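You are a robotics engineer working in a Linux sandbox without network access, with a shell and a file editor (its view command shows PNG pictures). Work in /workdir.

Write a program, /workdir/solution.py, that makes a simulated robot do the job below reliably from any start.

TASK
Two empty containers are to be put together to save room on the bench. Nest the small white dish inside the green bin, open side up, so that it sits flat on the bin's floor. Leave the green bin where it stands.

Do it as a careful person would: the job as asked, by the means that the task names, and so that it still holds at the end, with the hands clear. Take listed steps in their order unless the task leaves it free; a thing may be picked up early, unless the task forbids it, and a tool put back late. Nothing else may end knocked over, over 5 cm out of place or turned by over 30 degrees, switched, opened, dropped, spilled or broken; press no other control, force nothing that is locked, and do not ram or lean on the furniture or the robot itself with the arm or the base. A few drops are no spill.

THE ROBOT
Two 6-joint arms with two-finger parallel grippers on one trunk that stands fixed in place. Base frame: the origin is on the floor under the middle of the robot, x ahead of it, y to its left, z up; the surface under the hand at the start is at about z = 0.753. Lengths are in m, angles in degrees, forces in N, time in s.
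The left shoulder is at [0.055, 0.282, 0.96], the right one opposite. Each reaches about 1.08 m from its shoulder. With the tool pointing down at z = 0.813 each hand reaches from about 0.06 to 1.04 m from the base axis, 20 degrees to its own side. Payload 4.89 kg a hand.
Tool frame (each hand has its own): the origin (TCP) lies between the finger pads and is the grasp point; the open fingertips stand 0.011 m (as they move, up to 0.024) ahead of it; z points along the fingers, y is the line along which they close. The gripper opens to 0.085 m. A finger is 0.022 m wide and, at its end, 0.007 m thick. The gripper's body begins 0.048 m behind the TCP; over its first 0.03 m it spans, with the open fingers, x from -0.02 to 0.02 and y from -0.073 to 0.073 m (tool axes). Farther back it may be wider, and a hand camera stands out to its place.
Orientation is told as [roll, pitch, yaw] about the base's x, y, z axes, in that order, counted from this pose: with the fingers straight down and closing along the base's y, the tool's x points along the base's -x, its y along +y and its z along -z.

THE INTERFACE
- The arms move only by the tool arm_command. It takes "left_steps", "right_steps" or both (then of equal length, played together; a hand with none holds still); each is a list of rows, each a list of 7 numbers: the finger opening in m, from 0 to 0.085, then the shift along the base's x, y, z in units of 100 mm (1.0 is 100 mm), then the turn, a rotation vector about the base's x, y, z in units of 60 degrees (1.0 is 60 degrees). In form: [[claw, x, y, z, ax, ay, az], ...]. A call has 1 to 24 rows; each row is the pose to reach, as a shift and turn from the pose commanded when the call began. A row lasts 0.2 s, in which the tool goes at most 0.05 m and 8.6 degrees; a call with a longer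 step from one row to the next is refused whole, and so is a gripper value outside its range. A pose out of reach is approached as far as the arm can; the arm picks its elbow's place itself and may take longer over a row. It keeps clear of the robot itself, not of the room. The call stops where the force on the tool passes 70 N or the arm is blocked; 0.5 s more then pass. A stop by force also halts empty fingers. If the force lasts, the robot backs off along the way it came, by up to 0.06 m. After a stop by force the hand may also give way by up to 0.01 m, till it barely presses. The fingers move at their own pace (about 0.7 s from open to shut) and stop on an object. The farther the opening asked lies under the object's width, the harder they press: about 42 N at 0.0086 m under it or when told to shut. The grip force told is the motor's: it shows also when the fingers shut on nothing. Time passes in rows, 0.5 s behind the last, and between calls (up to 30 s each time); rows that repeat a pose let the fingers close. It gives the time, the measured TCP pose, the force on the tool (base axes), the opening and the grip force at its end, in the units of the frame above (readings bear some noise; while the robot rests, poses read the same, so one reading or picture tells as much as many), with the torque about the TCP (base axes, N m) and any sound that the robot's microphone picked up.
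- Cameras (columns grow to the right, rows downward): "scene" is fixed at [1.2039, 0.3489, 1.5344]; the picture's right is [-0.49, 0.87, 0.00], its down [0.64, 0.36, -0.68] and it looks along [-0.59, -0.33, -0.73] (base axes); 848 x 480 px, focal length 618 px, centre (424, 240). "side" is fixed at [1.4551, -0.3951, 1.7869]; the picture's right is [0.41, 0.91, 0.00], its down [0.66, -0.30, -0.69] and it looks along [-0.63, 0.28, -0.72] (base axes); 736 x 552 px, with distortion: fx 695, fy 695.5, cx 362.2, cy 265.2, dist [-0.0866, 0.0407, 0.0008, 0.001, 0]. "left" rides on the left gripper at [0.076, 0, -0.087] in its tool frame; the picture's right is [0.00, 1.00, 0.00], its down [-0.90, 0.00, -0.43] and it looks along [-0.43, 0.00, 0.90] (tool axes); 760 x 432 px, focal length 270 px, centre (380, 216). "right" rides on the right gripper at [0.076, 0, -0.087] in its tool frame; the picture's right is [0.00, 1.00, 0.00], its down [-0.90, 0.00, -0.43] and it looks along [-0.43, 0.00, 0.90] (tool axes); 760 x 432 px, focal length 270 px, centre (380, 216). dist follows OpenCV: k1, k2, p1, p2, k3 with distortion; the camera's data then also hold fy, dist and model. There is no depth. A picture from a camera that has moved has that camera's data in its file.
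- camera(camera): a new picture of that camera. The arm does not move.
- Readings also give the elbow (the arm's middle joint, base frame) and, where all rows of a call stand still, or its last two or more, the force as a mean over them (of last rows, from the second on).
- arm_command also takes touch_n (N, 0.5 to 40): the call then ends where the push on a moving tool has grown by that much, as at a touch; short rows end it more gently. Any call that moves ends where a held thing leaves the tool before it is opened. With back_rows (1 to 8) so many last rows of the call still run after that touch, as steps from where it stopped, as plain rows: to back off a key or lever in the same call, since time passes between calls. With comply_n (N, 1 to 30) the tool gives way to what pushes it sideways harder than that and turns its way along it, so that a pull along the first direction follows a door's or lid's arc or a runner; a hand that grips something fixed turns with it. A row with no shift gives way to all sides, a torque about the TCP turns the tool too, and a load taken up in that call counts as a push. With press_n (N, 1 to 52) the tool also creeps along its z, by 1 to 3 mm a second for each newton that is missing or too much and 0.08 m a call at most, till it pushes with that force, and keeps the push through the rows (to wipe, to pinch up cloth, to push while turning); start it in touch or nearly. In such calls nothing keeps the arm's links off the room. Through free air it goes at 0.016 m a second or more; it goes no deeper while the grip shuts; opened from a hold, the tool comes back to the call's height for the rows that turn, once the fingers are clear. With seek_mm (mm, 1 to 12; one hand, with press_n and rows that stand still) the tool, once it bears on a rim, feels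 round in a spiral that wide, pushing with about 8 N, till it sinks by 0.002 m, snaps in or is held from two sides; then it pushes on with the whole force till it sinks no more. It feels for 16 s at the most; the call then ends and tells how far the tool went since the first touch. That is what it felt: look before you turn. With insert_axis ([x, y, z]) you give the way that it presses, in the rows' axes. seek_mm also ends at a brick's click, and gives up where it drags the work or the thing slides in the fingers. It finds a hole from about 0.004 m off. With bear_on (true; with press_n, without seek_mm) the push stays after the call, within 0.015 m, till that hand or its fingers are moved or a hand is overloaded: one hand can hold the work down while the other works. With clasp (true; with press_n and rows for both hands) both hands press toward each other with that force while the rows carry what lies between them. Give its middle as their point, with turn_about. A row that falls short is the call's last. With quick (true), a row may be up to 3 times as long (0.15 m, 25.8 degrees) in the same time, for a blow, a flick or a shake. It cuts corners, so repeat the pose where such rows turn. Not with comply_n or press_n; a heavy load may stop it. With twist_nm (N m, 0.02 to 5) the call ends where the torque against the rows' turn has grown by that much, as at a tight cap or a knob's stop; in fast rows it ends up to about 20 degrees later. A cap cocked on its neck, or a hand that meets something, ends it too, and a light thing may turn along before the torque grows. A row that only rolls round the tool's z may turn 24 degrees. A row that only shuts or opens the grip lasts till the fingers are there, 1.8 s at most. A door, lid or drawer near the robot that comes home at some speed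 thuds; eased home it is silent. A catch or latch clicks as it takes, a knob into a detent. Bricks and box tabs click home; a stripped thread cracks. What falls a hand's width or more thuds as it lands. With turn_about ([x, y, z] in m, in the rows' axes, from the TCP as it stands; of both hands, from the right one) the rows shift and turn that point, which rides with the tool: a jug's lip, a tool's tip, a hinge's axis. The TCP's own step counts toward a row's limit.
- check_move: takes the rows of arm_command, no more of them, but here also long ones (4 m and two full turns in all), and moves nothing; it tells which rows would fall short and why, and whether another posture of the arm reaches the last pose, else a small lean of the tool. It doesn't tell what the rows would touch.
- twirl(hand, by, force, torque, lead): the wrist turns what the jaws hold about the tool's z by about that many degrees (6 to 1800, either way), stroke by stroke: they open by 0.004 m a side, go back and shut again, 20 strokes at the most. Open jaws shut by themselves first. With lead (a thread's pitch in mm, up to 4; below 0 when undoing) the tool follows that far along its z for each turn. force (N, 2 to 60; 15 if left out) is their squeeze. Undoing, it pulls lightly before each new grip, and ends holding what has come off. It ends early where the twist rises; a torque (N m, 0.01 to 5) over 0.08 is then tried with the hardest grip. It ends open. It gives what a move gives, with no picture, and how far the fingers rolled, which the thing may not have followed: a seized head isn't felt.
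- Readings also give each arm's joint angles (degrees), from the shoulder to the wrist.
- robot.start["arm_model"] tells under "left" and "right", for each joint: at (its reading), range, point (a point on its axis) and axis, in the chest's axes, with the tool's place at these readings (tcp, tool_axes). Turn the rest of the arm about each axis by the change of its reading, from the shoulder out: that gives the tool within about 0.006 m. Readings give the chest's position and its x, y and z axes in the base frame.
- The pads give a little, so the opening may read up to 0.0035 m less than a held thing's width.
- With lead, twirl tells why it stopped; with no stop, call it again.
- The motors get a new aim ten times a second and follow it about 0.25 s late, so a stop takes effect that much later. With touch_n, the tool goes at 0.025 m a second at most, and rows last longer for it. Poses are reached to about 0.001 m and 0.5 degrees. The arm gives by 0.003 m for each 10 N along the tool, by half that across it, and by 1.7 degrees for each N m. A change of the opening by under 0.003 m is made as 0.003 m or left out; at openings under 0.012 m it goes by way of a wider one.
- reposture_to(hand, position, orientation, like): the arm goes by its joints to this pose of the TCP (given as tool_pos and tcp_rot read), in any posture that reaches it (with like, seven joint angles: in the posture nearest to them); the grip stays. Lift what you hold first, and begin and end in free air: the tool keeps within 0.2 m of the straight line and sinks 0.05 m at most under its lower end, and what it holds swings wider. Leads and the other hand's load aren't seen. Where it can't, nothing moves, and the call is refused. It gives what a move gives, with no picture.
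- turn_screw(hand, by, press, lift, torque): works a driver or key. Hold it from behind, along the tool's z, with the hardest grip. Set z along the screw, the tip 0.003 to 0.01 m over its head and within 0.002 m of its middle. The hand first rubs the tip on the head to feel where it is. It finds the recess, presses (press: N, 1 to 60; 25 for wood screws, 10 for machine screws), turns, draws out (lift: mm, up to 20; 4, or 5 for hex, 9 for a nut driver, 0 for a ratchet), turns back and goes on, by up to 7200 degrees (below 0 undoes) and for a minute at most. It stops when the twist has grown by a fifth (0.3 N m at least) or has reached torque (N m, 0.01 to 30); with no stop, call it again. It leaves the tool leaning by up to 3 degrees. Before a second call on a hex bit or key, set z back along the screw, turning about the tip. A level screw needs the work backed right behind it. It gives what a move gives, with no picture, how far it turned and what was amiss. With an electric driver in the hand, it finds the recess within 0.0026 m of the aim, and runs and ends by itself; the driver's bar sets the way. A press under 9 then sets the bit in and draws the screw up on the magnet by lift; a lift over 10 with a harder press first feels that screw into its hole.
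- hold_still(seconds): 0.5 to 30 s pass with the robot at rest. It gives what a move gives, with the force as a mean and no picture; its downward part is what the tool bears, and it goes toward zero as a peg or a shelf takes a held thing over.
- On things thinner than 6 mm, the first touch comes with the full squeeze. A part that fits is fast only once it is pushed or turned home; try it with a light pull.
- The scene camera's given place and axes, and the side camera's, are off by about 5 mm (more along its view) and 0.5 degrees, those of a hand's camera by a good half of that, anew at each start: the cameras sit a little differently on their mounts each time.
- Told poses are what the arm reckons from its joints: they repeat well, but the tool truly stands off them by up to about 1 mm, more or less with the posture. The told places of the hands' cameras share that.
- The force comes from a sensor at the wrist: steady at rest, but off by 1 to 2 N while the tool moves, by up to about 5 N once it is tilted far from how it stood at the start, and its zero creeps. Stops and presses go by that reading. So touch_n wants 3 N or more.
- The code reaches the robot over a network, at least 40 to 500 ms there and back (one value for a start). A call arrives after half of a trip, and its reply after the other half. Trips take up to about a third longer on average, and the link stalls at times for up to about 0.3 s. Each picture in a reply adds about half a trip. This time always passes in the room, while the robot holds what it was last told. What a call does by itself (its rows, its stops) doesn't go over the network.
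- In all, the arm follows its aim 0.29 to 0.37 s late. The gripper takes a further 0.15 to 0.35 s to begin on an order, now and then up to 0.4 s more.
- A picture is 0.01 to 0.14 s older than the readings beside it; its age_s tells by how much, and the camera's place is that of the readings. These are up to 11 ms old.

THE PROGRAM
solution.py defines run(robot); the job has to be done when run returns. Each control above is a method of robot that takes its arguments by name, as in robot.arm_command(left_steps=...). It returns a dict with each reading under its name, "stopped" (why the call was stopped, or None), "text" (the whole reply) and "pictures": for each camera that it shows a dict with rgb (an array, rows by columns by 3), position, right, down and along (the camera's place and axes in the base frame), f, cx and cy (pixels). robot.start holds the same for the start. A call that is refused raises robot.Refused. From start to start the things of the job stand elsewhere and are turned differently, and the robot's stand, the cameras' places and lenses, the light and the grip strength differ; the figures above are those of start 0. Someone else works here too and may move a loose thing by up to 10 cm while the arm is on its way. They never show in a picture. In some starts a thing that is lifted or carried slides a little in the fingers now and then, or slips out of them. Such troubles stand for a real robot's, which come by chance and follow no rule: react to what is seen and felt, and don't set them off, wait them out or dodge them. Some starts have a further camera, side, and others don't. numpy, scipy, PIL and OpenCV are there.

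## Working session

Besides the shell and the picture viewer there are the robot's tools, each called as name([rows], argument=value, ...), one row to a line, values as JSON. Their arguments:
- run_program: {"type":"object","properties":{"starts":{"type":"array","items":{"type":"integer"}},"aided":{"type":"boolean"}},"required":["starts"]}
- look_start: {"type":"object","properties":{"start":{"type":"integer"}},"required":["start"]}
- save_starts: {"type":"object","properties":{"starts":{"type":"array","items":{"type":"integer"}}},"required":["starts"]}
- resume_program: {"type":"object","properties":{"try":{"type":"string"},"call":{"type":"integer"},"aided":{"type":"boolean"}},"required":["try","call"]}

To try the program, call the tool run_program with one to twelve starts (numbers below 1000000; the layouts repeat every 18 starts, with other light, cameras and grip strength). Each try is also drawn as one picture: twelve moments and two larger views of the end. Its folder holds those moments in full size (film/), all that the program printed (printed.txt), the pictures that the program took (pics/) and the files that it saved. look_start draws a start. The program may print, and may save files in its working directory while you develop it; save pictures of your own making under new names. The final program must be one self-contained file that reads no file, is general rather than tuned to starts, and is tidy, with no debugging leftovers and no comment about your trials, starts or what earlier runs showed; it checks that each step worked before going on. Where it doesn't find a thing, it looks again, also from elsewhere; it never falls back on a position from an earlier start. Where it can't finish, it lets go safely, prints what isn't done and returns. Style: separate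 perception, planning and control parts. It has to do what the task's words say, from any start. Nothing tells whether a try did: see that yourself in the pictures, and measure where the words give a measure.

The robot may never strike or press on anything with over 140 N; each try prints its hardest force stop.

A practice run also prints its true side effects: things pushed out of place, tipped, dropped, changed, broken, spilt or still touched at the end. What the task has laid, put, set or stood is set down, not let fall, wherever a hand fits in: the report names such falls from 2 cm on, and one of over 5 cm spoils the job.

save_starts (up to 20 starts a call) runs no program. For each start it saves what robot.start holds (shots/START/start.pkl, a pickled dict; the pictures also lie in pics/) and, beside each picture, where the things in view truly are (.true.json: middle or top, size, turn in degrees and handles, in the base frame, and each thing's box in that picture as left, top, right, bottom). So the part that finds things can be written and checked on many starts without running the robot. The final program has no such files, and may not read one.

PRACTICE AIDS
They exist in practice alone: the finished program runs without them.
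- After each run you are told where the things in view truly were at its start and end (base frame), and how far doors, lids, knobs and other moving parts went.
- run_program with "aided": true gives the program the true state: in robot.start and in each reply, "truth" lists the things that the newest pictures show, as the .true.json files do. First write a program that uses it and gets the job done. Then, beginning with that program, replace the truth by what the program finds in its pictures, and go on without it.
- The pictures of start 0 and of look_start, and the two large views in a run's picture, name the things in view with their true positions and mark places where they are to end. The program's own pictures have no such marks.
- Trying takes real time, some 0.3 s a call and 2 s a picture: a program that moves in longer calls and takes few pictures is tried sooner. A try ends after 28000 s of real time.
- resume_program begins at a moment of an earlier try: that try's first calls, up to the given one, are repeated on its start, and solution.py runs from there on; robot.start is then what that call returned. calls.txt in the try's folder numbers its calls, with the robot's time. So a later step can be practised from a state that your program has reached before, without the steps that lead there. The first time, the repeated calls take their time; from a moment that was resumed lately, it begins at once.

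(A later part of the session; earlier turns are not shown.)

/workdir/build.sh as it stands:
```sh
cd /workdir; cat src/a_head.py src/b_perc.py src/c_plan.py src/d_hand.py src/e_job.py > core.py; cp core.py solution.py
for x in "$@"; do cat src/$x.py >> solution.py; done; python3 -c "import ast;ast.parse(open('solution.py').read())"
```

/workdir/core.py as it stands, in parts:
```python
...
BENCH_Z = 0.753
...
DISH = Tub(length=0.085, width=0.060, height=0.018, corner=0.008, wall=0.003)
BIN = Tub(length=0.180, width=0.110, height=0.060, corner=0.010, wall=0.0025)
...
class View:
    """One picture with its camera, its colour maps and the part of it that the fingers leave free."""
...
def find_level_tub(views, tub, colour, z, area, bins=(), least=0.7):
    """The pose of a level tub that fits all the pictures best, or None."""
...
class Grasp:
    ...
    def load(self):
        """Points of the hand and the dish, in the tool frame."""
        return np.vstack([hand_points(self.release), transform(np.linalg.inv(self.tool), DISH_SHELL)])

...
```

run_program(starts=[80,75,79,87,89,117], aided=true)

```text
start 80: the program ran to its end; ended at 79 s after 28 calls; force stops 0; side effects: none; picture: runs/029_start80/film.png
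truly, at the start (base frame, m): screw dish middle [0.915, 0.054, 0.762], turned 144.0 degrees; green tested bin top [0.912, -0.089, 0.755], turned 88.0 degrees; tester mains plug middle [0.655, -0.288, 0.819], turned 180.0 degrees; supply mains plug middle [0.555, -0.288, 0.819], turned 180.0 degrees; tester lid middle [0.589, 0.238, 0.834], turned to -0.0 degrees (shut 0.0, open 100.0); tester mains cord middle [0.575, -0.077, 0.766]; circuit board tester middle [0.588, 0.28, 0.796], turned 90.0 degrees; test button middle [0.598, 0.355, 0.807], slid to -0.0 (shut 0.0, open 0.004); ink pad middle [0.815, -0.242, 0.761], turned 90.0 degrees; supply mains cord middle [0.512, 0.241, 0.761]; tester power switch middle [0.599, 0.393, 0.808], turned to -12.0 degrees (shut -12.0, open 12.0); red reject bin middle [0.65, 0.055, 0.783], turned 91.0 degrees; circuit board middle [0.651, 0.055, 0.762], turned -177.0 degrees; green tested bin middle [0.912, -0.089, 0.783], turned 88.0 degrees; inspection stamp middle [0.95, -0.235, 0.792], turned -180.0 degrees; circuit board middle [0.801, 0.346, 0.771], turned 96.0 degrees
truly, at the end (base frame, m): screw dish middle [0.937, -0.091, 0.766], turned 178.0 degrees; green tested bin top [0.912, -0.089, 0.755], turned 88.0 degrees; green tested bin middle [0.912, -0.089, 0.783], turned 88.0 degrees; inspection stamp middle [0.95, -0.235, 0.792], turned -180.0 degrees; ink pad middle [0.815, -0.242, 0.761], turned 90.0 degrees; tester lid middle [0.589, 0.238, 0.834], turned to -0.0 degrees (shut 0.0, open 100.0); test button middle [0.598, 0.355, 0.807], slid to -0.0 (shut 0.0, open 0.004); tester power switch middle [0.599, 0.393, 0.808], turned to -12.0 degrees (shut -12.0, open 12.0); tester mains plug middle [0.655, -0.288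, 0.819], turned 180.0 degrees; circuit board tester middle [0.588, 0.28, 0.796], turned 90.0 degrees; silicone key strip middle [0.857, 0.167, 0.768], turned 177.0 degrees; red reject bin middle [0.65, 0.055, 0.783], turned 91.0 degrees; circuit board middle [0.651, 0.055, 0.762], turned -177.0 degrees; supply mains cord middle [0.512, 0.241, 0.761]; silicone key strip middle [0.861, 0.189, 0.768], turned 177.0 degrees; tester mains cord middle [0.575, -0.077, 0.766]
truly, parts that move: tester lid turns from 0 (shut) to 100 (open) degrees: -0 at the start, -0 to -0 on the way, -0 at the end; test button slides from 0 (shut) to 4 (open) mm: -0 at the start, -0 to -0 on the way, -0 at the end; tester power switch turns from -12 (shut) to 12 (open) degrees: -12 at the start, -12 to -12 on the way, -12 at the end
Done: the white dish lies flat in the green bin, open side up.

start 75: the program ran to its end; ended at 108 s after 41 calls; force stops 0; side effects: none; picture: runs/029_start75/film.png
truly, at the start (base frame, m): screw dish middle [0.898, 0.023, 0.762], turned 112.0 degrees; green tested bin top [0.9, -0.1, 0.755], turned 90.0 degrees; tester lid middle [0.639, 0.238, 0.834], turned to -0.0 degrees (shut 0.0, open 100.0); supply mains plug middle [0.605, -0.288, 0.819], turned 180.0 degrees; circuit board tester middle [0.638, 0.28, 0.796], turned 90.0 degrees; supply mains cord middle [0.562, 0.241, 0.761]; tester mains plug middle [0.705, -0.288, 0.819], turned 180.0 degrees; test button middle [0.648, 0.355, 0.807], slid to -0.0 (shut 0.0, open 0.004); tester power switch middle [0.649, 0.393, 0.808], turned to -12.0 degrees (shut -12.0, open 12.0); tester mains cord middle [0.625, -0.077, 0.766]; red reject bin middle [0.7, 0.055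, 0.783], turned 91.0 degrees; circuit board middle [0.701, 0.055, 0.762], turned -177.0 degrees
truly, at the end (base frame, m): screw dish middle [0.911, -0.084, 0.766], turned 173.0 degrees; green tested bin top [0.9, -0.1, 0.755], turned 90.0 degrees; green tested bin middle [0.9, -0.1, 0.783], turned 90.0 degrees; ink pad middle [0.865, -0.242, 0.761], turned 90.0 degrees; inspection stamp middle [1.0, -0.235, 0.792], turned -180.0 degrees; tester mains plug middle [0.705, -0.288, 0.819], turned 180.0 degrees; red reject bin middle [0.7, 0.055, 0.783], turned 91.0 degrees; circuit board middle [0.701, 0.055, 0.762], turned -177.0 degrees; tester mains cord middle [0.625, -0.077, 0.766]; silicone key strip middle [0.907, 0.167, 0.768], turned 177.0 degrees; tester lid middle [0.639, 0.238, 0.834], turned to -0.0 degrees (shut 0.0, open 100.0); supply mains plug middle [0.605, -0.288, 0.819], turned 180.0 degrees; test button middle [0.648, 0.355, 0.807], slid to -0.0 (shut 0.0, open 0.004); tester power switch middle [0.649, 0.393, 0.808], turned to -12.0 degrees (shut -12.0, open 12.0); silicone key strip middle [0.911, 0.189, 0.768], turned 177.0 degrees; key strip tray middle [0.91, 0.2, 0.771], turned 88.0 degrees
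truly, parts that move: tester lid turns from 0 (shut) to 100 (open) degrees: -0 at the start, -0 to -0 on the way, -0 at the end; test button slides from 0 (shut) to 4 (open) mm: -0 at the start, -0 to -0 on the way, -0 at the end; tester power switch turns from -12 (shut) to 12 (open) degrees: -12 at the start, -12 to -12 on the way, -12 at the end
Done: the white dish lies flat in the green bin, open side up.

start 79: the program ran to its end; ended at 82 s after 28 calls; force stops 0; side effects: none; picture: runs/029_start79/film.png
truly, at the start (base frame, m): screw dish middle [0.87, 0.072, 0.762], turned 49.0 degrees; green tested bin top [0.8, -0.05, 0.755], turned 90.0 degrees; tester lid middle [0.539, 0.288, 0.834], turned to -0.0 degrees (shut 0.0, open 100.0); tester mains plug middle [0.605, -0.238, 0.819], turned 180.0 degrees; supply mains plug middle [0.505, -0.238, 0.819], turned 180.0 degrees; circuit board tester middle [0.538, 0.33, 0.796], turned 90.0 degrees; test button middle [0.548, 0.405, 0.807], slid to -0.0 (shut 0.0, open 0.004); supply mains cord middle [0.462, 0.291, 0.761]; tester power switch middle [0.549, 0.443, 0.808], turned to -12.0 degrees (shut -12.0, open 12.0); red reject bin middle [0.6, 0.105, 0.783], turned 91.0 degrees; circuit board middle [0.601, 0.105, 0.762], turned -177.0 degrees; tester mains cord middle [0.525, -0.027, 0.766]; ink pad middle [0.765, -0.192, 0.761], turned 90.0 degrees; circuit board middle [0.751, 0.396, 0.771], turned 96.0 degrees; silicone key strip middle [0.807, 0.261, 0.768], turned 179.0 degrees; silicone key strip middle [0.807, 0.217, 0.768], turned 177.0 degrees
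truly, at the end (base frame, m): screw dish middle [0.779, -0.053, 0.766], turned 0.0 degrees; green tested bin top [0.8, -0.05, 0.755], turned 90.0 degrees; green tested bin middle [0.8, -0.05, 0.783], turned 90.0 degrees; ink pad middle [0.765, -0.192, 0.761], turned 90.0 degrees; inspection stamp middle [0.9, -0.185, 0.792], turned -180.0 degrees; supply mains plug middle [0.505, -0.238, 0.819], turned 180.0 degrees; tester mains plug middle [0.605, -0.238, 0.819], turned 180.0 degrees; red reject bin middle [0.6, 0.105, 0.783], turned 91.0 degrees; circuit board middle [0.601, 0.105, 0.762], turned -177.0 degrees; silicone key strip middle [0.807, 0.217, 0.768], turned 177.0 degrees; tester mains cord middle [0.525, -0.027, 0.766]; silicone key strip middle [0.811, 0.239, 0.768], turned 177.0 degrees; key strip tray middle [0.81, 0.25, 0.771], turned 88.0 degrees; silicone key strip middle [0.807, 0.261, 0.768], turned 179.0 degrees; silicone key strip middle [0.813, 0.283, 0.768], turned 178.0 degrees; lot card middle [0.934, 0.25, 0.761], turned 90.0 degrees
truly, parts that move: tester lid turns from 0 (shut) to 100 (open) degrees: -0 at the start, -0 to -0 on the way, -0 at the end; test button slides from 0 (shut) to 4 (open) mm: -0 at the start, -0 to -0 on the way, -0 at the end; tester power switch turns from -12 (shut) to 12 (open) degrees: -12 at the start, -12 to -12 on the way, -12 at the end
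Done: the white dish lies flat in the green bin, open side up.

start 87: the program ran to its end; ended at 79 s after 27 calls; force stops 0; side effects: none; picture: runs/029_start87/film.png
truly, at the start (base frame, m): screw dish middle [0.922, 0.059, 0.762], turned -134.0 degrees; green tested bin top [0.891, -0.089, 0.755], turned 76.0 degrees; tester lid middle [0.639, 0.238, 0.834], turned to -0.0 degrees (shut 0.0, open 100.0); circuit board tester middle [0.638, 0.28, 0.796], turned 90.0 degrees; test button middle [0.648, 0.355, 0.807], slid to -0.0 (shut 0.0, open 0.004); supply mains cord middle [0.562, 0.241, 0.761]; supply mains plug middle [0.605, -0.288, 0.819], turned -180.0 degrees; tester power switch middle [0.648, 0.393, 0.808], turned to -12.0 degrees (shut -12.0, open 12.0); tester mains plug middle [0.705, -0.288, 0.819], turned -180.0 degrees; red reject bin middle [0.7, 0.055, 0.783], turned 91.0 degrees; circuit board middle [0.701, 0.056, 0.762], turned -177.0 degrees; circuit board middle [0.851, 0.346, 0.771], turned 96.0 degrees; tester mains cord middle [0.625, -0.077, 0.766]
truly, at the end (base frame, m): screw dish middle [0.897, -0.089, 0.766], turned -104.0 degrees; green tested bin top [0.891, -0.089, 0.755], turned 76.0 degrees; green tested bin middle [0.891, -0.089, 0.783], turned 76.0 degrees; ink pad middle [0.865, -0.242, 0.761], turned 90.0 degrees; inspection stamp middle [1.0, -0.235, 0.792], turned -180.0 degrees; tester power switch middle [0.648, 0.393, 0.808], turned to -12.0 degrees (shut -12.0, open 12.0); test button middle [0.648, 0.355, 0.807], slid to -0.0 (shut 0.0, open 0.004); tester lid middle [0.639, 0.238, 0.834], turned to -0.0 degrees (shut 0.0, open 100.0); tester mains plug middle [0.705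, -0.288, 0.819], turned -180.0 degrees; red reject bin middle [0.7, 0.055, 0.783], turned 91.0 degrees; circuit board middle [0.701, 0.056, 0.762], turned -177.0 degrees; circuit board tester middle [0.638, 0.28, 0.796], turned 90.0 degrees; tester mains cord middle [0.625, -0.077, 0.766]; supply mains cord middle [0.562, 0.241, 0.761]; silicone key strip middle [0.907, 0.167, 0.768], turned 177.0 degrees; supply mains plug middle [0.605, -0.288, 0.819], turned -180.0 degrees
truly, parts that move: tester lid turns from 0 (shut) to 100 (open) degrees: -0 at the start, -0 to -0 on the way, -0 at the end; test button slides from 0 (shut) to 4 (open) mm: -0 at the start, -0 to -0 on the way, -0 at the end; tester power switch turns from -12 (shut) to 12 (open) degrees: -12 at the start, -12 to -12 on the way, -12 at the end
Done: the white dish lies flat in the green bin, open side up.

start 89: the program ran to its end; ended at 131 s after 49 calls; force stops 0; side effects: none; picture: runs/029_start89/film.png
truly, at the start (base frame, m): screw dish middle [0.867, 0.064, 0.762], turned -3.0 degrees; green tested bin top [0.851, -0.062, 0.755], turned 95.0 degrees; tester lid middle [0.539, 0.238, 0.834], turned to -0.0 degrees (shut 0.0, open 100.0); tester mains plug middle [0.605, -0.288, 0.819], turned 180.0 degrees; circuit board tester middle [0.538, 0.28, 0.796], turned 90.0 degrees; test button middle [0.548, 0.355, 0.807], slid to -0.0 (shut 0.0, open 0.004); supply mains plug middle [0.505, -0.288, 0.819], turned 180.0 degrees; supply mains cord middle [0.462, 0.241, 0.761]; tester power switch middle [0.549, 0.393, 0.808], turned to -12.0 degrees (shut -12.0, open 12.0); red reject bin middle [0.6, 0.055, 0.783], turned 91.0 degrees; circuit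 board middle [0.601, 0.055, 0.762], turned -177.0 degrees; ink pad middle [0.765, -0.242, 0.761], turned 90.0 degrees; tester mains cord middle [0.525, -0.077, 0.766]; circuit board middle [0.751, 0.346, 0.771], turned 96.0 degrees; silicone key strip middle [0.807, 0.211, 0.768], turned 179.0 degrees; inspection stamp middle [0.9, -0.235, 0.792], turned -180.0 degrees
truly, at the end (base frame, m): screw dish middle [0.87, -0.061, 0.766], turned 5.0 degrees; green tested bin top [0.851, -0.062, 0.755], turned 95.0 degrees; green tested bin middle [0.851, -0.062, 0.783], turned 95.0 degrees; inspection stamp middle [0.9, -0.235, 0.792], turned -180.0 degrees; tester lid middle [0.539, 0.238, 0.834], turned to -0.0 degrees (shut 0.0, open 100.0); test button middle [0.548, 0.355, 0.807], slid to -0.0 (shut 0.0, open 0.004); tester power switch middle [0.549, 0.393, 0.808], turned to -12.0 degrees (shut -12.0, open 12.0); ink pad middle [0.765, -0.242, 0.761], turned 90.0 degrees; circuit board tester middle [0.538, 0.28, 0.796], turned 90.0 degrees; silicone key strip middle [0.807, 0.167, 0.768], turned 177.0 degrees; silicone key strip middle [0.811, 0.189, 0.768], turned 177.0 degrees; supply mains cord middle [0.462, 0.241, 0.761]; key strip tray middle [0.81, 0.2, 0.771], turned 88.0 degrees; red reject bin middle [0.6, 0.055, 0.783], turned 91.0 degrees; silicone key strip middle [0.807, 0.211, 0.768], turned 179.0 degrees; lot card middle [0.934, 0.2, 0.761], turned 90.0 degrees
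truly, parts that move: tester lid turns from 0 (shut) to 100 (open) degrees: -0 at the start, -0 to -0 on the way, -0 at the end; test button slides from 0 (shut) to 4 (open) mm: -0 at the start, -0 to -0 on the way, -0 at the end; tester power switch turns from -12 (shut) to 12 (open) degrees: -12 at the start, -12 to -12 on the way, -12 at the end; spring test pins slides from 0 (shut) to 2 (open) mm: -0 at the start, -0 to -0 on the way, -0 at the end
Done: the white dish lies flat in the green bin, open side up.

start 117: the program ran to its end; ended at 118 s after 45 calls; force stops 0; side effects: none; picture: runs/029_start117/film.png
truly, at the start (base frame, m): screw dish middle [0.899, 0.073, 0.762], turned -2.0 degrees; green tested bin top [0.929, -0.093, 0.755], turned 77.0 degrees; tester lid middle [0.589, 0.238, 0.834], turned to -0.0 degrees (shut 0.0, open 100.0); supply mains plug middle [0.555, -0.288, 0.819], turned -180.0 degrees; tester mains plug middle [0.655, -0.288, 0.819], turned -180.0 degrees; test button middle [0.598, 0.355, 0.807], slid to -0.0 (shut 0.0, open 0.004); tester power switch middle [0.598, 0.393, 0.808], turned to -12.0 degrees (shut -12.0, open 12.0); circuit board tester middle [0.588, 0.28, 0.796], turned 90.0 degrees; circuit board middle [0.801, 0.346, 0.771], turned 96.0 degrees; supply mains cord middle [0.512, 0.241, 0.761]; circuit board middle [0.854, 0.352, 0.772], turned -86.0 degrees; circuit board middle [0.821, 0.426, 0.777], turned 38.0 degrees; silicone key strip middle [0.863, 0.233, 0.768], turned 178.0 degrees; circuit board middle [0.877, 0.354, 0.784], turned 65.0 degrees; silicone key strip middle [0.857, 0.211, 0.768], turned 179.0 degrees; silicone key strip middle [0.861, 0.189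, 0.768], turned 177.0 degrees
truly, at the end (base frame, m): screw dish middle [0.948, -0.099, 0.766], turned -13.0 degrees; green tested bin top [0.929, -0.093, 0.755], turned 77.0 degrees; green tested bin middle [0.929, -0.093, 0.783], turned 77.0 degrees; inspection stamp middle [0.95, -0.235, 0.792], turned -180.0 degrees; ink pad middle [0.815, -0.242, 0.761], turned 90.0 degrees; tester power switch middle [0.598, 0.393, 0.808], turned to -12.0 degrees (shut -12.0, open 12.0); test button middle [0.598, 0.355, 0.807], slid to -0.0 (shut 0.0, open 0.004); tester lid middle [0.589, 0.238, 0.834], turned to -0.0 degrees (shut 0.0, open 100.0); tester mains plug middle [0.655, -0.288, 0.819], turned -180.0 degrees; circuit board tester middle [0.588, 0.28, 0.796], turned 90.0 degrees; broad dust brush middle [0.739, 0.54, 0.768], turned -88.0 degrees; circuit board middle [0.821, 0.426, 0.777], turned 38.0 degrees; red reject bin middle [0.65, 0.055, 0.783], turned 91.0 degrees; silicone key strip middle [0.857, 0.167, 0.768], turned 177.0 degrees; circuit board middle [0.801, 0.346, 0.771], turned 96.0 degrees; circuit board middle [0.651, 0.056, 0.762], turned -177.0 degrees
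truly, parts that move: tester lid turns from 0 (shut) to 100 (open) degrees: -0 at the start, -0 to -0 on the way, -0 at the end; test button slides from 0 (shut) to 4 (open) mm: -0 at the start, -0 to -0 on the way, -0 at the end; tester power switch turns from -12 (shut) to 12 (open) degrees: -12 at the start, -12 to -12 on the way, -12 at the end
Done: the white dish lies flat in the green bin, open side up.
```

```bash
cd /workdir; for s in 75 89 117; do echo == $s; grep -E "holds False|stop |make_plan|still_there -> False|hold_now|pick ->" runs/029_start$s/dbg.txt | cut -c1-260; done; ls runs/027_start80/pics | tr '\n' ' '; cat > solution.py <<'E'
def run(robot):
    s=robot.start
    print({k:s[k] for k in s if k.startswith('right') and ('gap' in k or 'force' in k or 'tool_pos' in k)}, s.get('stopped'))
    print([l for l in s.get('text','').splitlines() if not l.startswith(('left','right','chest'))])
E
```

```text
== 75
make_plan -> Carry(right end w 0.003 lean 12 cost 0.52 to bin)  (1.8s)
make_plan -> Carry(right end w 0.003 lean 12 cost 0.57 to bin)  (1.5s)
pick -> True  (0.4s)
   stop right 50.8 [0.8787 0.0607 0.8081] aim [0.8785 0.0606 0.8576] gap 0.0 [0.4, -0.1, -1.0] stopped in row 3 (right hand): the held thing left the tool; the commanded pose is now the measured one
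   holds False t 50.8 gap 0.0 grip 32.4 z 0.8081 xes: [[1.0, 0.0, 0.0], [0.0, 1.0, 0.0], [0.0, 0.0, 1.0]] / stopped in row 3 (right hand): the held thing left the tool; the commanded pose is now the measured one
   holds False t 50.8 gap 0.0 grip 32.4 z 0.8081 xes: [[1.0, 0.0, 0.0], [0.0, 1.0, 0.0], [0.0, 0.0, 1.0]] / stopped in row 3 (right hand): the held thing left the tool; the commanded pose is now the measured one
   holds False t 50.8 gap 0.0 grip 32.4 z 0.8081 xes: [[1.0, 0.0, 0.0], [0.0, 1.0, 0.0], [0.0, 0.0, 1.0]] / stopped in row 3 (right hand): the held thing left the tool; the commanded pose is now the measured one
make_plan -> Carry(right end w 0.003 lean 12 cost 0.56 to bin)  (1.1s)
pick -> True  (0.4s)
hold_now -> Grasp(lean 11.5 depth 12.9 at [40.9  3.7 31.2])  (0.0s)
   stop right 95.6 [ 0.8784 -0.1016  0.8586] aim [ 0.8787 -0.1033  0.8582] gap 0.0 [0.1, 0.7, 0.0] stopped in row 12 (right hand): the held thing left the tool; the commanded pose is now the measured one
   holds False t 95.6 gap 0.0 grip 28.5 z 0.8586 .0, -0.0001, 0.0], [0.0001, 1.0, 0.0], [0.0, 0.0, 1.0]] / stopped in row 12 (right hand): the held thing left the tool; the commanded pose is now the measured one
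   holds False t 95.6 gap 0.0 grip 28.5 z 0.8586 .0, -0.0001, 0.0], [0.0001, 1.0, 0.0], [0.0, 0.0, 1.0]] / stopped in row 12 (right hand): the held thing left the tool; the commanded pose is now the measured one
   holds False t 95.6 gap 0.0 grip 28.5 z 0.8586 .0, -0.0001, 0.0], [0.0001, 1.0, 0.0], [0.0, 0.0, 1.0]] / stopped in row 12 (right hand): the held thing left the tool; the commanded pose is now the measured one
   holds False t 95.6 gap 0.0 grip 28.5 z 0.8586 .0, -0.0001, 0.0], [0.0001, 1.0, 0.0], [0.0, 0.0, 1.0]] / stopped in row 12 (right hand): the held thing left the tool; the commanded pose is now the measured one
== 89
make_plan -> Carry(right end w 0.003 lean 6 cost 0.20 to bin)  (1.6s)
make_plan -> Carry(right end w 0.003 lean 6 cost 0.20 to bin)  (1.5s)
pick -> True  (0.4s)
hold_now -> Grasp(lean 4.6 depth 4.8 at [-40.7  -0.4  38.4])  (0.0s)
   stop right 66.2 [0.8251 0.0659 0.7908] aim [0.8249 0.0656 0.7881] gap 0.0028 [-0.1, 0.0, 1.0] stopped in row 2 (right hand): the force on the tool changed by as much as was asked; the commanded pose now l
make_plan -> Carry(right end w 0.003 lean 6 cost 0.20 to bin)  (1.5s)
pick -> True  (0.4s)
hold_now -> Grasp(lean 5.4 depth 8.9 at [-41.   -2.7  34.4])  (0.0s)
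hold_now -> Grasp(lean 5.3 depth 5.5 at [-40.8  -2.9  37.8])  (0.0s)
   stop right 115.8 [ 0.8295 -0.0664  0.7937] aim [ 0.8297 -0.0659  0.7909] gap 0.0028 [0.3, -0.3, 1.3] stopped in row 20 (right hand): the force on the tool changed by as much as was asked; the commanded pose now 
== 117
make_plan -> Carry(right end w 0.003 lean 17 cost 0.67 to bin)  (1.8s)
make_plan -> Carry(right end w 0.003 lean 17 cost 0.56 to bin)  (1.6s)
pick -> True  (0.4s)
   stop right 50.4 [0.8575 0.0702 0.8298] aim [0.858  0.0709 0.858 ] gap 0.0 [-0.7, -0.2, 0.5] stopped in row 4 (right hand): the held thing left the tool; the commanded pose is now the measured one
   holds False t 50.4 gap 0.0 grip 17.8 z 0.8298 xes: [[1.0, 0.0, 0.0], [0.0, 1.0, 0.0], [0.0, 0.0, 1.0]] / stopped in row 4 (right hand): the held thing left the tool; the commanded pose is now the measured one
   holds False t 50.4 gap 0.0 grip 17.8 z 0.8298 xes: [[1.0, 0.0, 0.0], [0.0, 1.0, 0.0], [0.0, 0.0, 1.0]] / stopped in row 4 (right hand): the held thing left the tool; the commanded pose is now the measured one
   holds False t 50.4 gap 0.0 grip 17.8 z 0.8298 xes: [[1.0, 0.0, 0.0], [0.0, 1.0, 0.0], [0.0, 0.0, 1.0]] / stopped in row 4 (right hand): the held thing left the tool; the commanded pose is now the measured one
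make_plan -> Carry(right end w 0.003 lean 12 cost 0.51 to bin)  (1.7s)
pick -> True  (0.4s)
hold_now -> Grasp(lean 13.2 depth 12.8 at [-40.8  -4.5  31.4])  (0.0s)
hold_now -> Grasp(lean 13.3 depth 13.3 at [-41.   -4.7  31. ])  (0.0s)
000_left.json 000_left.png 000_right.json 000_right.png 000_scene.json 000_scene.png 000_side.json 000_side.png 004_right.json 004_right.png 007_right.json 007_right.png 009_right.json 009_right.png 013_right.json 013_right.png 016_right.json 016_right.png 018_right.json 018_right.png 026_right.json 026_right.png 029_right.json 029_right.png 031_right.json 031_right.png 034_right.json 034_right.png 036_right.json 036_right.png 039_right.json 039_right.png 047_right.json 047_right.png 049_right.json 049_right.png 052_right.json 052_right.png 055_right.json 055_right.png 057_right.json 057_right.png 059_right.json 059_right.png 067_right.json 067_right.png 069_right.json 069_right.png 072_right.json 072_right.png 075_right.json 075_right.png 077_right.json 077_right.png 079_right.json 079_right.png 083_right.json 083_right.png 085_right.json 085_right.png 091_right.json 091_right.png 094_right.json 094_right.png 096_right.json 096_right.png 
```

resume_program(try="027_start80", call=16)

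```text
start 80: the program ran to its end; ended at 55 s after 0 calls; force stops 0; side effects: none; picture: runs/030_start80/film.png
truly, at the start (base frame, m): screw dish middle [0.915, 0.054, 0.762], turned 144.0 degrees; green tested bin top [0.912, -0.089, 0.755], turned 88.0 degrees; tester mains plug middle [0.655, -0.288, 0.819], turned 180.0 degrees; supply mains plug middle [0.555, -0.288, 0.819], turned 180.0 degrees; tester lid middle [0.589, 0.238, 0.834], turned to -0.0 degrees (shut 0.0, open 100.0); tester mains cord middle [0.575, -0.077, 0.766]; circuit board tester middle [0.588, 0.28, 0.796], turned 90.0 degrees; test button middle [0.598, 0.355, 0.807], slid to -0.0 (shut 0.0, open 0.004); ink pad middle [0.815, -0.242, 0.761], turned 90.0 degrees; supply mains cord middle [0.512, 0.241, 0.761]; tester power switch middle [0.599, 0.393, 0.808], turned to -12.0 degrees (shut -12.0, open 12.0); red reject bin middle [0.65, 0.055, 0.783], turned 91.0 degrees; circuit board middle [0.651, 0.055, 0.762], turned -177.0 degrees; green tested bin middle [0.912, -0.089, 0.783], turned 88.0 degrees; inspection stamp middle [0.95, -0.235, 0.792], turned -180.0 degrees; circuit board middle [0.801, 0.346, 0.771], turned 96.0 degrees
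truly, at the end (base frame, m): screw dish middle [0.902, 0.062, 0.762], turned 143.0 degrees; green tested bin top [0.912, -0.089, 0.755], turned 88.0 degrees; silicone key strip middle [0.857, 0.167, 0.768], turned 177.0 degrees; silicone key strip middle [0.861, 0.189, 0.768], turned 177.0 degrees; key strip tray middle [0.86, 0.2, 0.771], turned 88.0 degrees; silicone key strip middle [0.857, 0.211, 0.768], turned 179.0 degrees; silicone key strip middle [0.863, 0.233, 0.768], turned 178.0 degrees; lot card middle [0.984, 0.2, 0.761], turned 90.0 degrees; green tested bin middle [0.912, -0.089, 0.783], turned 88.0 degrees; red reject bin middle [0.65, 0.055, 0.783], turned 91.0 degrees; circuit board middle [0.651, 0.055, 0.762], turned -177.0 degrees; circuit board middle [0.854, 0.351, 0.772], turned -86.0 degrees; circuit board middle [0.889, 0.346, 0.765], turned 31.0 degrees; tester lid middle [0.589, 0.238, 0.834], turned to -0.0 degrees (shut 0.0, open 100.0); circuit board middle [0.877, 0.354, 0.784], turned 65.0 degrees; circuit board middle [0.92, 0.349, 0.766], turned 75.0 degrees
truly, parts that move: tester lid turns from 0 (shut) to 100 (open) degrees: -0 at the start, -0 to -0 on the way, -0 at the end; test button slides from 0 (shut) to 4 (open) mm: -0 at the start, -0 to -0 on the way, -0 at the end; tester power switch turns from -12 (shut) to 12 (open) degrees: -12 at the start, -12 to -12 on the way, -12 at the end
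{'right_tool_pos': [0.8799, 0.0754, 0.8416], 'right_force': [-0.3, 0.4, -1.9], 'right_finger_gap': 0.0, 'right_gripper_force': 32.2} stopped in row 5 (right hand): the held thing left the tool; the commanded pose is now the measured one
['t: 54.7', 'stopped in row 5 (right hand): the held thing left the tool; the commanded pose is now the measured one']
```

resume_program(try="027_start80", call=32)

```text
start 80: the program ran to its end; ended at 93 s after 0 calls; force stops 0; side effects: screw dish is still touched; picture: runs/031_start80/film.png
truly, at the start (base frame, m): screw dish middle [0.915, 0.054, 0.762], turned 144.0 degrees; green tested bin top [0.912, -0.089, 0.755], turned 88.0 degrees; tester mains plug middle [0.655, -0.288, 0.819], turned 180.0 degrees; supply mains plug middle [0.555, -0.288, 0.819], turned 180.0 degrees; tester lid middle [0.589, 0.238, 0.834], turned to -0.0 degrees (shut 0.0, open 100.0); tester mains cord middle [0.575, -0.077, 0.766]; circuit board tester middle [0.588, 0.28, 0.796], turned 90.0 degrees; test button middle [0.598, 0.355, 0.807], slid to -0.0 (shut 0.0, open 0.004); ink pad middle [0.815, -0.242, 0.761], turned 90.0 degrees; supply mains cord middle [0.512, 0.241, 0.761]; tester power switch middle [0.599, 0.393, 0.808], turned to -12.0 degrees (shut -12.0, open 12.0); red reject bin middle [0.65, 0.055, 0.783], turned 91.0 degrees; circuit board middle [0.651, 0.055, 0.762], turned -177.0 degrees; green tested bin middle [0.912, -0.089, 0.783], turned 88.0 degrees; inspection stamp middle [0.95, -0.235, 0.792], turned -180.0 degrees; circuit board middle [0.801, 0.346, 0.771], turned 96.0 degrees
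truly, at the end (base frame, m): screw dish middle [0.901, 0.063, 0.836], turned 144.0 degrees; green tested bin top [0.912, -0.089, 0.755], turned 88.0 degrees; silicone key strip middle [0.857, 0.167, 0.768], turned 177.0 degrees; silicone key strip middle [0.861, 0.189, 0.768], turned 177.0 degrees; key strip tray middle [0.86, 0.2, 0.771], turned 88.0 degrees; silicone key strip middle [0.857, 0.211, 0.768], turned 179.0 degrees; silicone key strip middle [0.863, 0.233, 0.768], turned 178.0 degrees; lot card middle [0.984, 0.2, 0.761], turned 90.0 degrees; green tested bin middle [0.912, -0.089, 0.783], turned 88.0 degrees; red reject bin middle [0.65, 0.055, 0.783], turned 91.0 degrees; circuit board middle [0.651, 0.055, 0.762], turned -177.0 degrees; circuit board middle [0.854, 0.351, 0.772], turned -86.0 degrees; circuit board middle [0.889, 0.346, 0.765], turned 31.0 degrees; circuit board middle [0.877, 0.354, 0.784], turned 65.0 degrees; circuit board middle [0.801, 0.346, 0.771], turned 96.0 degrees; tester lid middle [0.589, 0.238, 0.834], turned to -0.0 degrees (shut 0.0, open 100.0)
truly, parts that move: tester lid turns from 0 (shut) to 100 (open) degrees: -0 at the start, -0 to -0 on the way, -0 at the end; test button slides from 0 (shut) to 4 (open) mm: -0 at the start, -0 to -0 on the way, -0 at the end; tester power switch turns from -12 (shut) to 12 (open) degrees: -12 at the start, -12 to -12 on the way, -12 at the end
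{'right_tool_pos': [0.8659, 0.0839, 0.8579], 'right_force': [-0.5, 0.2, -1.4], 'right_finger_gap': 0.0027, 'right_gripper_force': 40.0} None
['t: 92.9']
```

resume_program(try="027_start80", call=47)

```text
start 80: the program ran to its end; ended at 129 s after 0 calls; force stops 0; side effects: none; picture: runs/032_start80/film.png
truly, at the start (base frame, m): screw dish middle [0.915, 0.054, 0.762], turned 144.0 degrees; green tested bin top [0.912, -0.089, 0.755], turned 88.0 degrees; tester mains plug middle [0.655, -0.288, 0.819], turned 180.0 degrees; supply mains plug middle [0.555, -0.288, 0.819], turned 180.0 degrees; tester lid middle [0.589, 0.238, 0.834], turned to -0.0 degrees (shut 0.0, open 100.0); tester mains cord middle [0.575, -0.077, 0.766]; circuit board tester middle [0.588, 0.28, 0.796], turned 90.0 degrees; test button middle [0.598, 0.355, 0.807], slid to -0.0 (shut 0.0, open 0.004); ink pad middle [0.815, -0.242, 0.761], turned 90.0 degrees; supply mains cord middle [0.512, 0.241, 0.761]; tester power switch middle [0.599, 0.393, 0.808], turned to -12.0 degrees (shut -12.0, open 12.0); red reject bin middle [0.65, 0.055, 0.783], turned 91.0 degrees; circuit board middle [0.651, 0.055, 0.762], turned -177.0 degrees; green tested bin middle [0.912, -0.089, 0.783], turned 88.0 degrees; inspection stamp middle [0.95, -0.235, 0.792], turned -180.0 degrees; circuit board middle [0.801, 0.346, 0.771], turned 96.0 degrees
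truly, at the end (base frame, m): screw dish middle [0.898, 0.066, 0.762], turned 145.0 degrees; green tested bin top [0.912, -0.089, 0.755], turned 88.0 degrees; silicone key strip middle [0.857, 0.167, 0.768], turned 177.0 degrees; silicone key strip middle [0.861, 0.189, 0.768], turned 177.0 degrees; key strip tray middle [0.86, 0.2, 0.771], turned 88.0 degrees; silicone key strip middle [0.857, 0.211, 0.768], turned 179.0 degrees; silicone key strip middle [0.863, 0.233, 0.768], turned 178.0 degrees; lot card middle [0.984, 0.2, 0.761], turned 90.0 degrees; green tested bin middle [0.912, -0.089, 0.783], turned 88.0 degrees; red reject bin middle [0.65, 0.055, 0.783], turned 91.0 degrees; circuit board middle [0.651, 0.055, 0.762], turned -177.0 degrees; circuit board middle [0.854, 0.351, 0.772], turned -86.0 degrees; circuit board middle [0.889, 0.346, 0.765], turned 31.0 degrees; circuit board middle [0.801, 0.346, 0.771], turned 96.0 degrees; circuit board middle [0.877, 0.354, 0.784], turned 65.0 degrees; circuit board middle [0.92, 0.349, 0.766], turned 75.0 degrees
truly, parts that move: tester lid turns from 0 (shut) to 100 (open) degrees: -0 at the start, -0 to -0 on the way, -0 at the end; test button slides from 0 (shut) to 4 (open) mm: -0 at the start, -0 to -0 on the way, -0 at the end; tester power switch turns from -12 (shut) to 12 (open) degrees: -12 at the start, -12 to -12 on the way, -12 at the end
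{'right_tool_pos': [0.852, 0.09, 0.8032], 'right_force': [0.0, -0.1, -0.8], 'right_mean force': [-0.15, -0.01, -0.93], 'right_finger_gap': 0.0, 'right_gripper_force': 36.4} None
['t: 129.2']
```

resume_program(try="027_start80", call=48)

```text
start 80: the program ran to its end; ended at 133 s after 0 calls; force stops 0; side effects: none; picture: runs/033_start80/film.png
truly, at the start (base frame, m): screw dish middle [0.915, 0.054, 0.762], turned 144.0 degrees; green tested bin top [0.912, -0.089, 0.755], turned 88.0 degrees; tester mains plug middle [0.655, -0.288, 0.819], turned 180.0 degrees; supply mains plug middle [0.555, -0.288, 0.819], turned 180.0 degrees; tester lid middle [0.589, 0.238, 0.834], turned to -0.0 degrees (shut 0.0, open 100.0); tester mains cord middle [0.575, -0.077, 0.766]; circuit board tester middle [0.588, 0.28, 0.796], turned 90.0 degrees; test button middle [0.598, 0.355, 0.807], slid to -0.0 (shut 0.0, open 0.004); ink pad middle [0.815, -0.242, 0.761], turned 90.0 degrees; supply mains cord middle [0.512, 0.241, 0.761]; tester power switch middle [0.599, 0.393, 0.808], turned to -12.0 degrees (shut -12.0, open 12.0); red reject bin middle [0.65, 0.055, 0.783], turned 91.0 degrees; circuit board middle [0.651, 0.055, 0.762], turned -177.0 degrees; green tested bin middle [0.912, -0.089, 0.783], turned 88.0 degrees; inspection stamp middle [0.95, -0.235, 0.792], turned -180.0 degrees; circuit board middle [0.801, 0.346, 0.771], turned 96.0 degrees
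truly, at the end (base frame, m): screw dish middle [0.898, 0.066, 0.762], turned 145.0 degrees; green tested bin top [0.912, -0.089, 0.755], turned 88.0 degrees; silicone key strip middle [0.857, 0.167, 0.768], turned 177.0 degrees; silicone key strip middle [0.861, 0.189, 0.768], turned 177.0 degrees; key strip tray middle [0.86, 0.2, 0.771], turned 88.0 degrees; silicone key strip middle [0.857, 0.211, 0.768], turned 179.0 degrees; silicone key strip middle [0.863, 0.233, 0.768], turned 178.0 degrees; lot card middle [0.984, 0.2, 0.761], turned 90.0 degrees; green tested bin middle [0.912, -0.089, 0.783], turned 88.0 degrees; red reject bin middle [0.65, 0.055, 0.783], turned 91.0 degrees; circuit board middle [0.651, 0.055, 0.762], turned -177.0 degrees; circuit board middle [0.854, 0.351, 0.772], turned -86.0 degrees; circuit board middle [0.889, 0.346, 0.765], turned 31.0 degrees; circuit board middle [0.877, 0.354, 0.784], turned 65.0 degrees; circuit board middle [0.801, 0.346, 0.771], turned 96.0 degrees; tester lid middle [0.589, 0.238, 0.834], turned to -0.0 degrees (shut 0.0, open 100.0)
truly, parts that move: tester lid turns from 0 (shut) to 100 (open) degrees: -0 at the start, -0 to -0 on the way, -0 at the end; test button slides from 0 (shut) to 4 (open) mm: -0 at the start, -0 to -0 on the way, -0 at the end; tester power switch turns from -12 (shut) to 12 (open) degrees: -12 at the start, -12 to -12 on the way, -12 at the end
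{'right_tool_pos': [0.8522, 0.0899, 0.877], 'right_force': [-0.4, 0.1, -1.6], 'right_finger_gap': 0.0, 'right_gripper_force': 36.6} None
['t: 132.9']
```

```bash
cd /workdir; sh build.sh; md5sum solution.py final_candidate.py runs/028_start123/solution.py; python3 - <<'E'
import glob,re
for d in sorted(glob.glob('runs/02[78]_*'),key=lambda d:int(d.split('start')[1])):
    L=[l.split() for l in open(d+'/calls.txt')]
    t0=0;out=''
    for l in L:
        t=float(l[1]);dt=t-t0;t0=t
        out+= 'c' if l[3]=='camera' else (' |' if dt>7 else '')+'A'
    print(d.split('start')[1].rjust(3),len(L),out)
E
```

```text
ad5637665e3105edb1eb88fb0baf17f6  solution.py
ad5637665e3105edb1eb88fb0baf17f6  final_candidate.py
ad5637665e3105edb1eb88fb0baf17f6  runs/028_start123/solution.py
 72 29  |AAAcAcAc |AcAcAcAAcAcAAAAAcAcAc
 73 27  |AAcAcAc |AcAcAcAAcAcAAAAcAcAc
 74 28  |AAcAcAc |AAcAcAcAAcAcAAAAcAcAc
 75 63  |AAcAcAc |AcAcAAcAcAc |AAcAcAc |AcAcAcAAAAAcAcAc |AAcAcAcAAcAcAAAAAcAcAc
 76 29  |AAAcAcAc |AAcAcAcAAcAcAAAAcAcAc
 77 39  |AAAcAcAc |AcAcAAcAcAc |AcAcAcAAcAcAAAAcAcAc
 78 38  |AAcAcAc |AcAcAAcAcAc |AcAcAcAAcAcAAAAcAcAc
 79 50  |AAAcAcAc |AcAcAcAAcAAAAcAcAc |AcAc |AcAcAcAAcAcAAAAcAcAc
 80 76  |AAcAcAc |AAcAcAcAAAAAcAcAc |AcAcAcAAAAAcAcAc |AcAcAcAAAAAcAcAc |AcAcAcAAcAcAAAAcAcAc
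 81 28  |AAcAcAc |AAcAcAcAAcAcAAAAcAcAc
 82 29  |AAAcAcAc |AAcAcAcAAcAcAAAAcAcAc
 83 39  |AAAcAcAc |AcAcAAcAcAc |AcAcAcAAcAcAAAAcAcAc
 84 27  |AAcAcAc |AcAcAcAAcAcAAAAcAcAc
 85 27  |AAcAcAc |AcAcAcAAcAcAAAAcAcAc
 86 28  |AAcAcAc |AcAcAcAAcAcAAAAAcAcAc
 87 45  |AAcAcAc |AcAcAAcAcAc |AAcAcAc |AcAcAcAAcAcAAAAcAcAc
 88 27  |AAcAcAc |AcAcAcAAcAcAAAAcAcAc
 89 50  |AAcAcAc |AAcAcAcAAcAAAAAAAcAcAc |AAcAcAcAAcAcAAAAcAcAc
 99 40  |AAcAcAc |AAcAcAAcAcAc |AAcAcAcAAcAcAAAAcAcAc
100 40  |AAAcAcAc |AcAcAAcAcAc |AAcAcAcAAcAcAAAAcAcAc
105 27  |AAcAcAc |AcAcAcAAcAcAAAAcAcAc
106 27  |AAcAcAc |AcAcAcAAcAcAAAAcAcAc
117 49  |AAcAcAc |AcAcAcAAcAAAAAAAcAcAc |AAcAcAcAAcAcAAAAcAcAc
123 27  |AAcAcAc |AcAcAcAAcAcAAAAcAcAc
```

```bash
cd /workdir; cat > t17.py <<'E'
import glob,json,sys,numpy as np
from PIL import Image
from core import *
for s in sys.argv[1:]:
    d=glob.glob(f'runs/02[78]_start{s}')[0]
    fs=[f for f in sorted(glob.glob(d+'/pics/*.png')) if not f.split('/')[-1].startswith('000')]
    out=[]
    for idx in ((0,1,2),(5,6,7)):
        V=[]
        for i in idx:
            p=json.load(open(fs[i][:-3]+'json'));p['rgb']=np.array(Image.open(fs[i]).convert('RGB'));V.append(View(p))
        area=(np.array([.87,0.]),.3)
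        b=find_level_tub(V,BIN,'green',BENCH_Z,area,least=.5)
        q=find_level_tub(V,DISH,'white',BENCH_Z,area,[b],least=.55)
        out.append(q)
    print(s,[None if q is None else np.round(q[:2,3],3).tolist() for q in out],None if any(q is None for q in out) else round(float(np.linalg.norm((out[0]-out[1])[:2,3])),3))
E
python3 t17.py 75 77 78 83 87 99 100
```

```text
75 [[0.897, 0.022], [0.987, 0.022]] 0.09
77 [None, [0.823, 0.076]] None
78 [[0.889, -0.019], [0.814, 0.013]] 0.081
83 [[0.874, 0.058], [0.807, 0.027]] 0.074
87 [[0.922, 0.057], None] None
99 [[0.9, 0.071], [0.821, 0.037]] 0.086
100 [[0.969, 0.078], [0.903, 0.107]] 0.072
```

View /workdir/runs/027_start79/film.png

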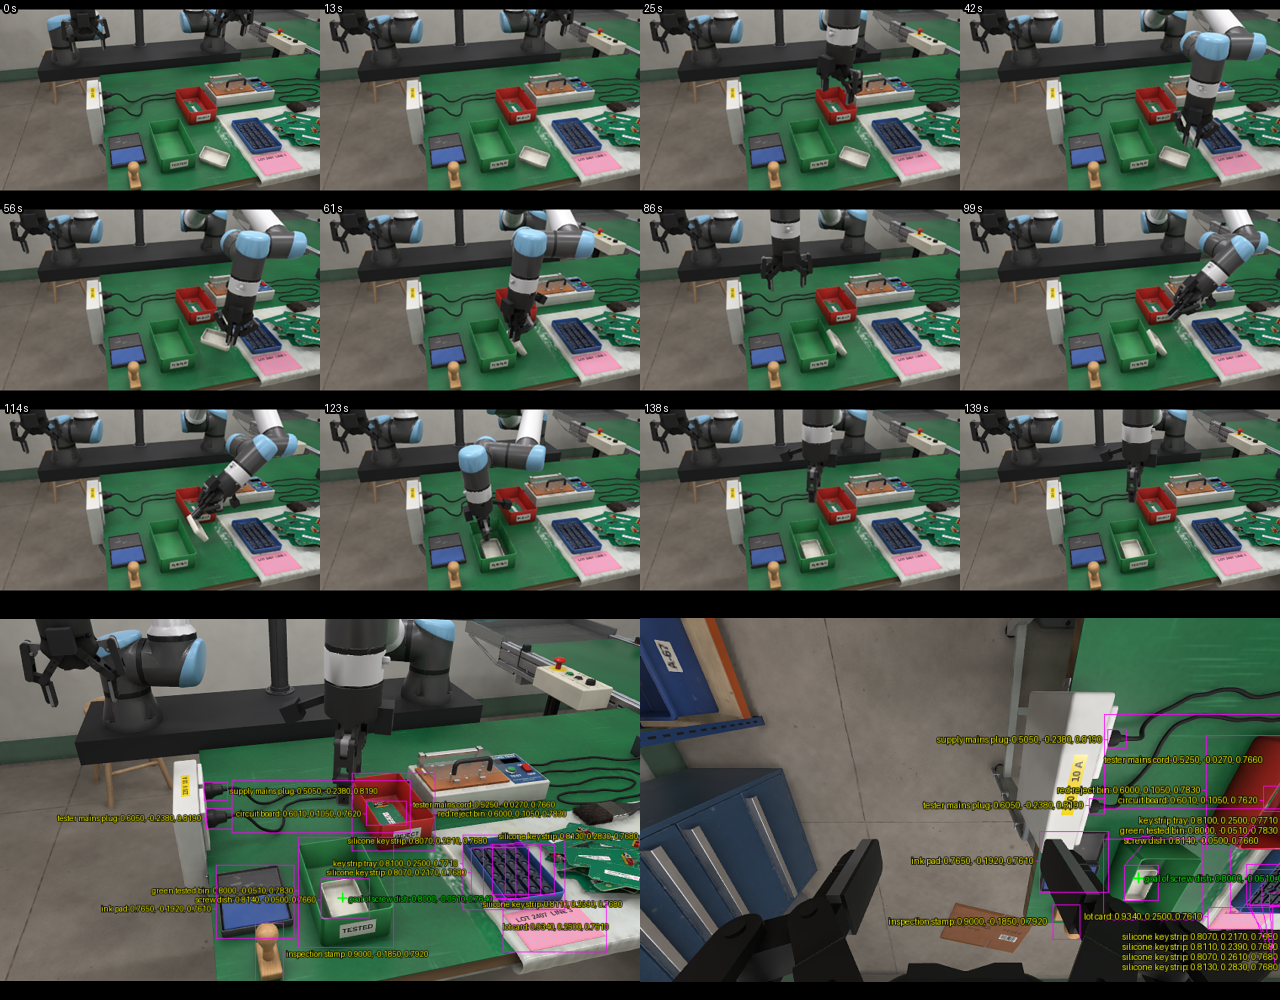

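```bash
cd /workdir; sed -i 's/((0,1,2),(5,6,7))/((0,1,2),(8,9,10))/' t17.py; python3 t17.py 87; cmp solution.py runs/028_start123/solution.py && echo same as tested; grep -nE "open\(|pickle|truth|json|dbg|print\(|sleep|trial|start [0-9]" solution.py; grep -n "#" solution.py | cut -c1-130
```

```text
87 [[0.922, 0.057], [0.991, 0.043]] 0.07
same as tested
1465:    print(f"Not done: {trouble}." if trouble else "Done: the white dish lies flat in the green bin, open side up.")
21:# ------------------------------------------------------------------------------ geometry
147:    tried: tuple = ()       # tool poses from which moving the dish has not finished the job
148:    detours: int = 0        # how often the dish was laid down on the way
222:# ---------------------------------------------------------------------------- perception
334:    seen: float         # share of the rim that is in view
335:    found: float        # share of that where a bright line runs along it
350:    points: np.ndarray      # in the tub's frame
351:    spots: np.ndarray       # pixels
352:    across: np.ndarray      # the direction in the picture along which a spot tells the place
353:    scale: np.ndarray       # pixels a metre
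399:EVIDENCE = 0.15             # weight of one edge point, since neighbours err alike
400:# How far a fit may stray from its guess, as shifts and turns along the tub's own axes.
670:# ------------------------------------------------------------------------------ planning
673:PINCH_OPENING = 0.018       # between the pads as they go down over the wall
675:TIP_HEIGHT = 0.0045         # of the lowest fingertip corner over the dish's underside
677:MAX_PITCH = np.radians(54)  # of the tool from straight down
679:# Tilts at which the dish may meet the ground: it settles open side up, or from the steepest onto its end.
683:CARRY_Z = BENCH_Z + BIN.height + 0.014  # of the lowest point of the hand and its load
686:MIN_SLACK = 0.004           # what is kept of the arm's full stretch
688:MIN_BODY_Z = BENCH_Z + 0.04  # keeps the camera and the gripper's body off cords and other low things
779:    sag: float = 0.012      # how much lower than it seems the dish may hang
1119:# ------------------------------------------------------------------------------- control
```

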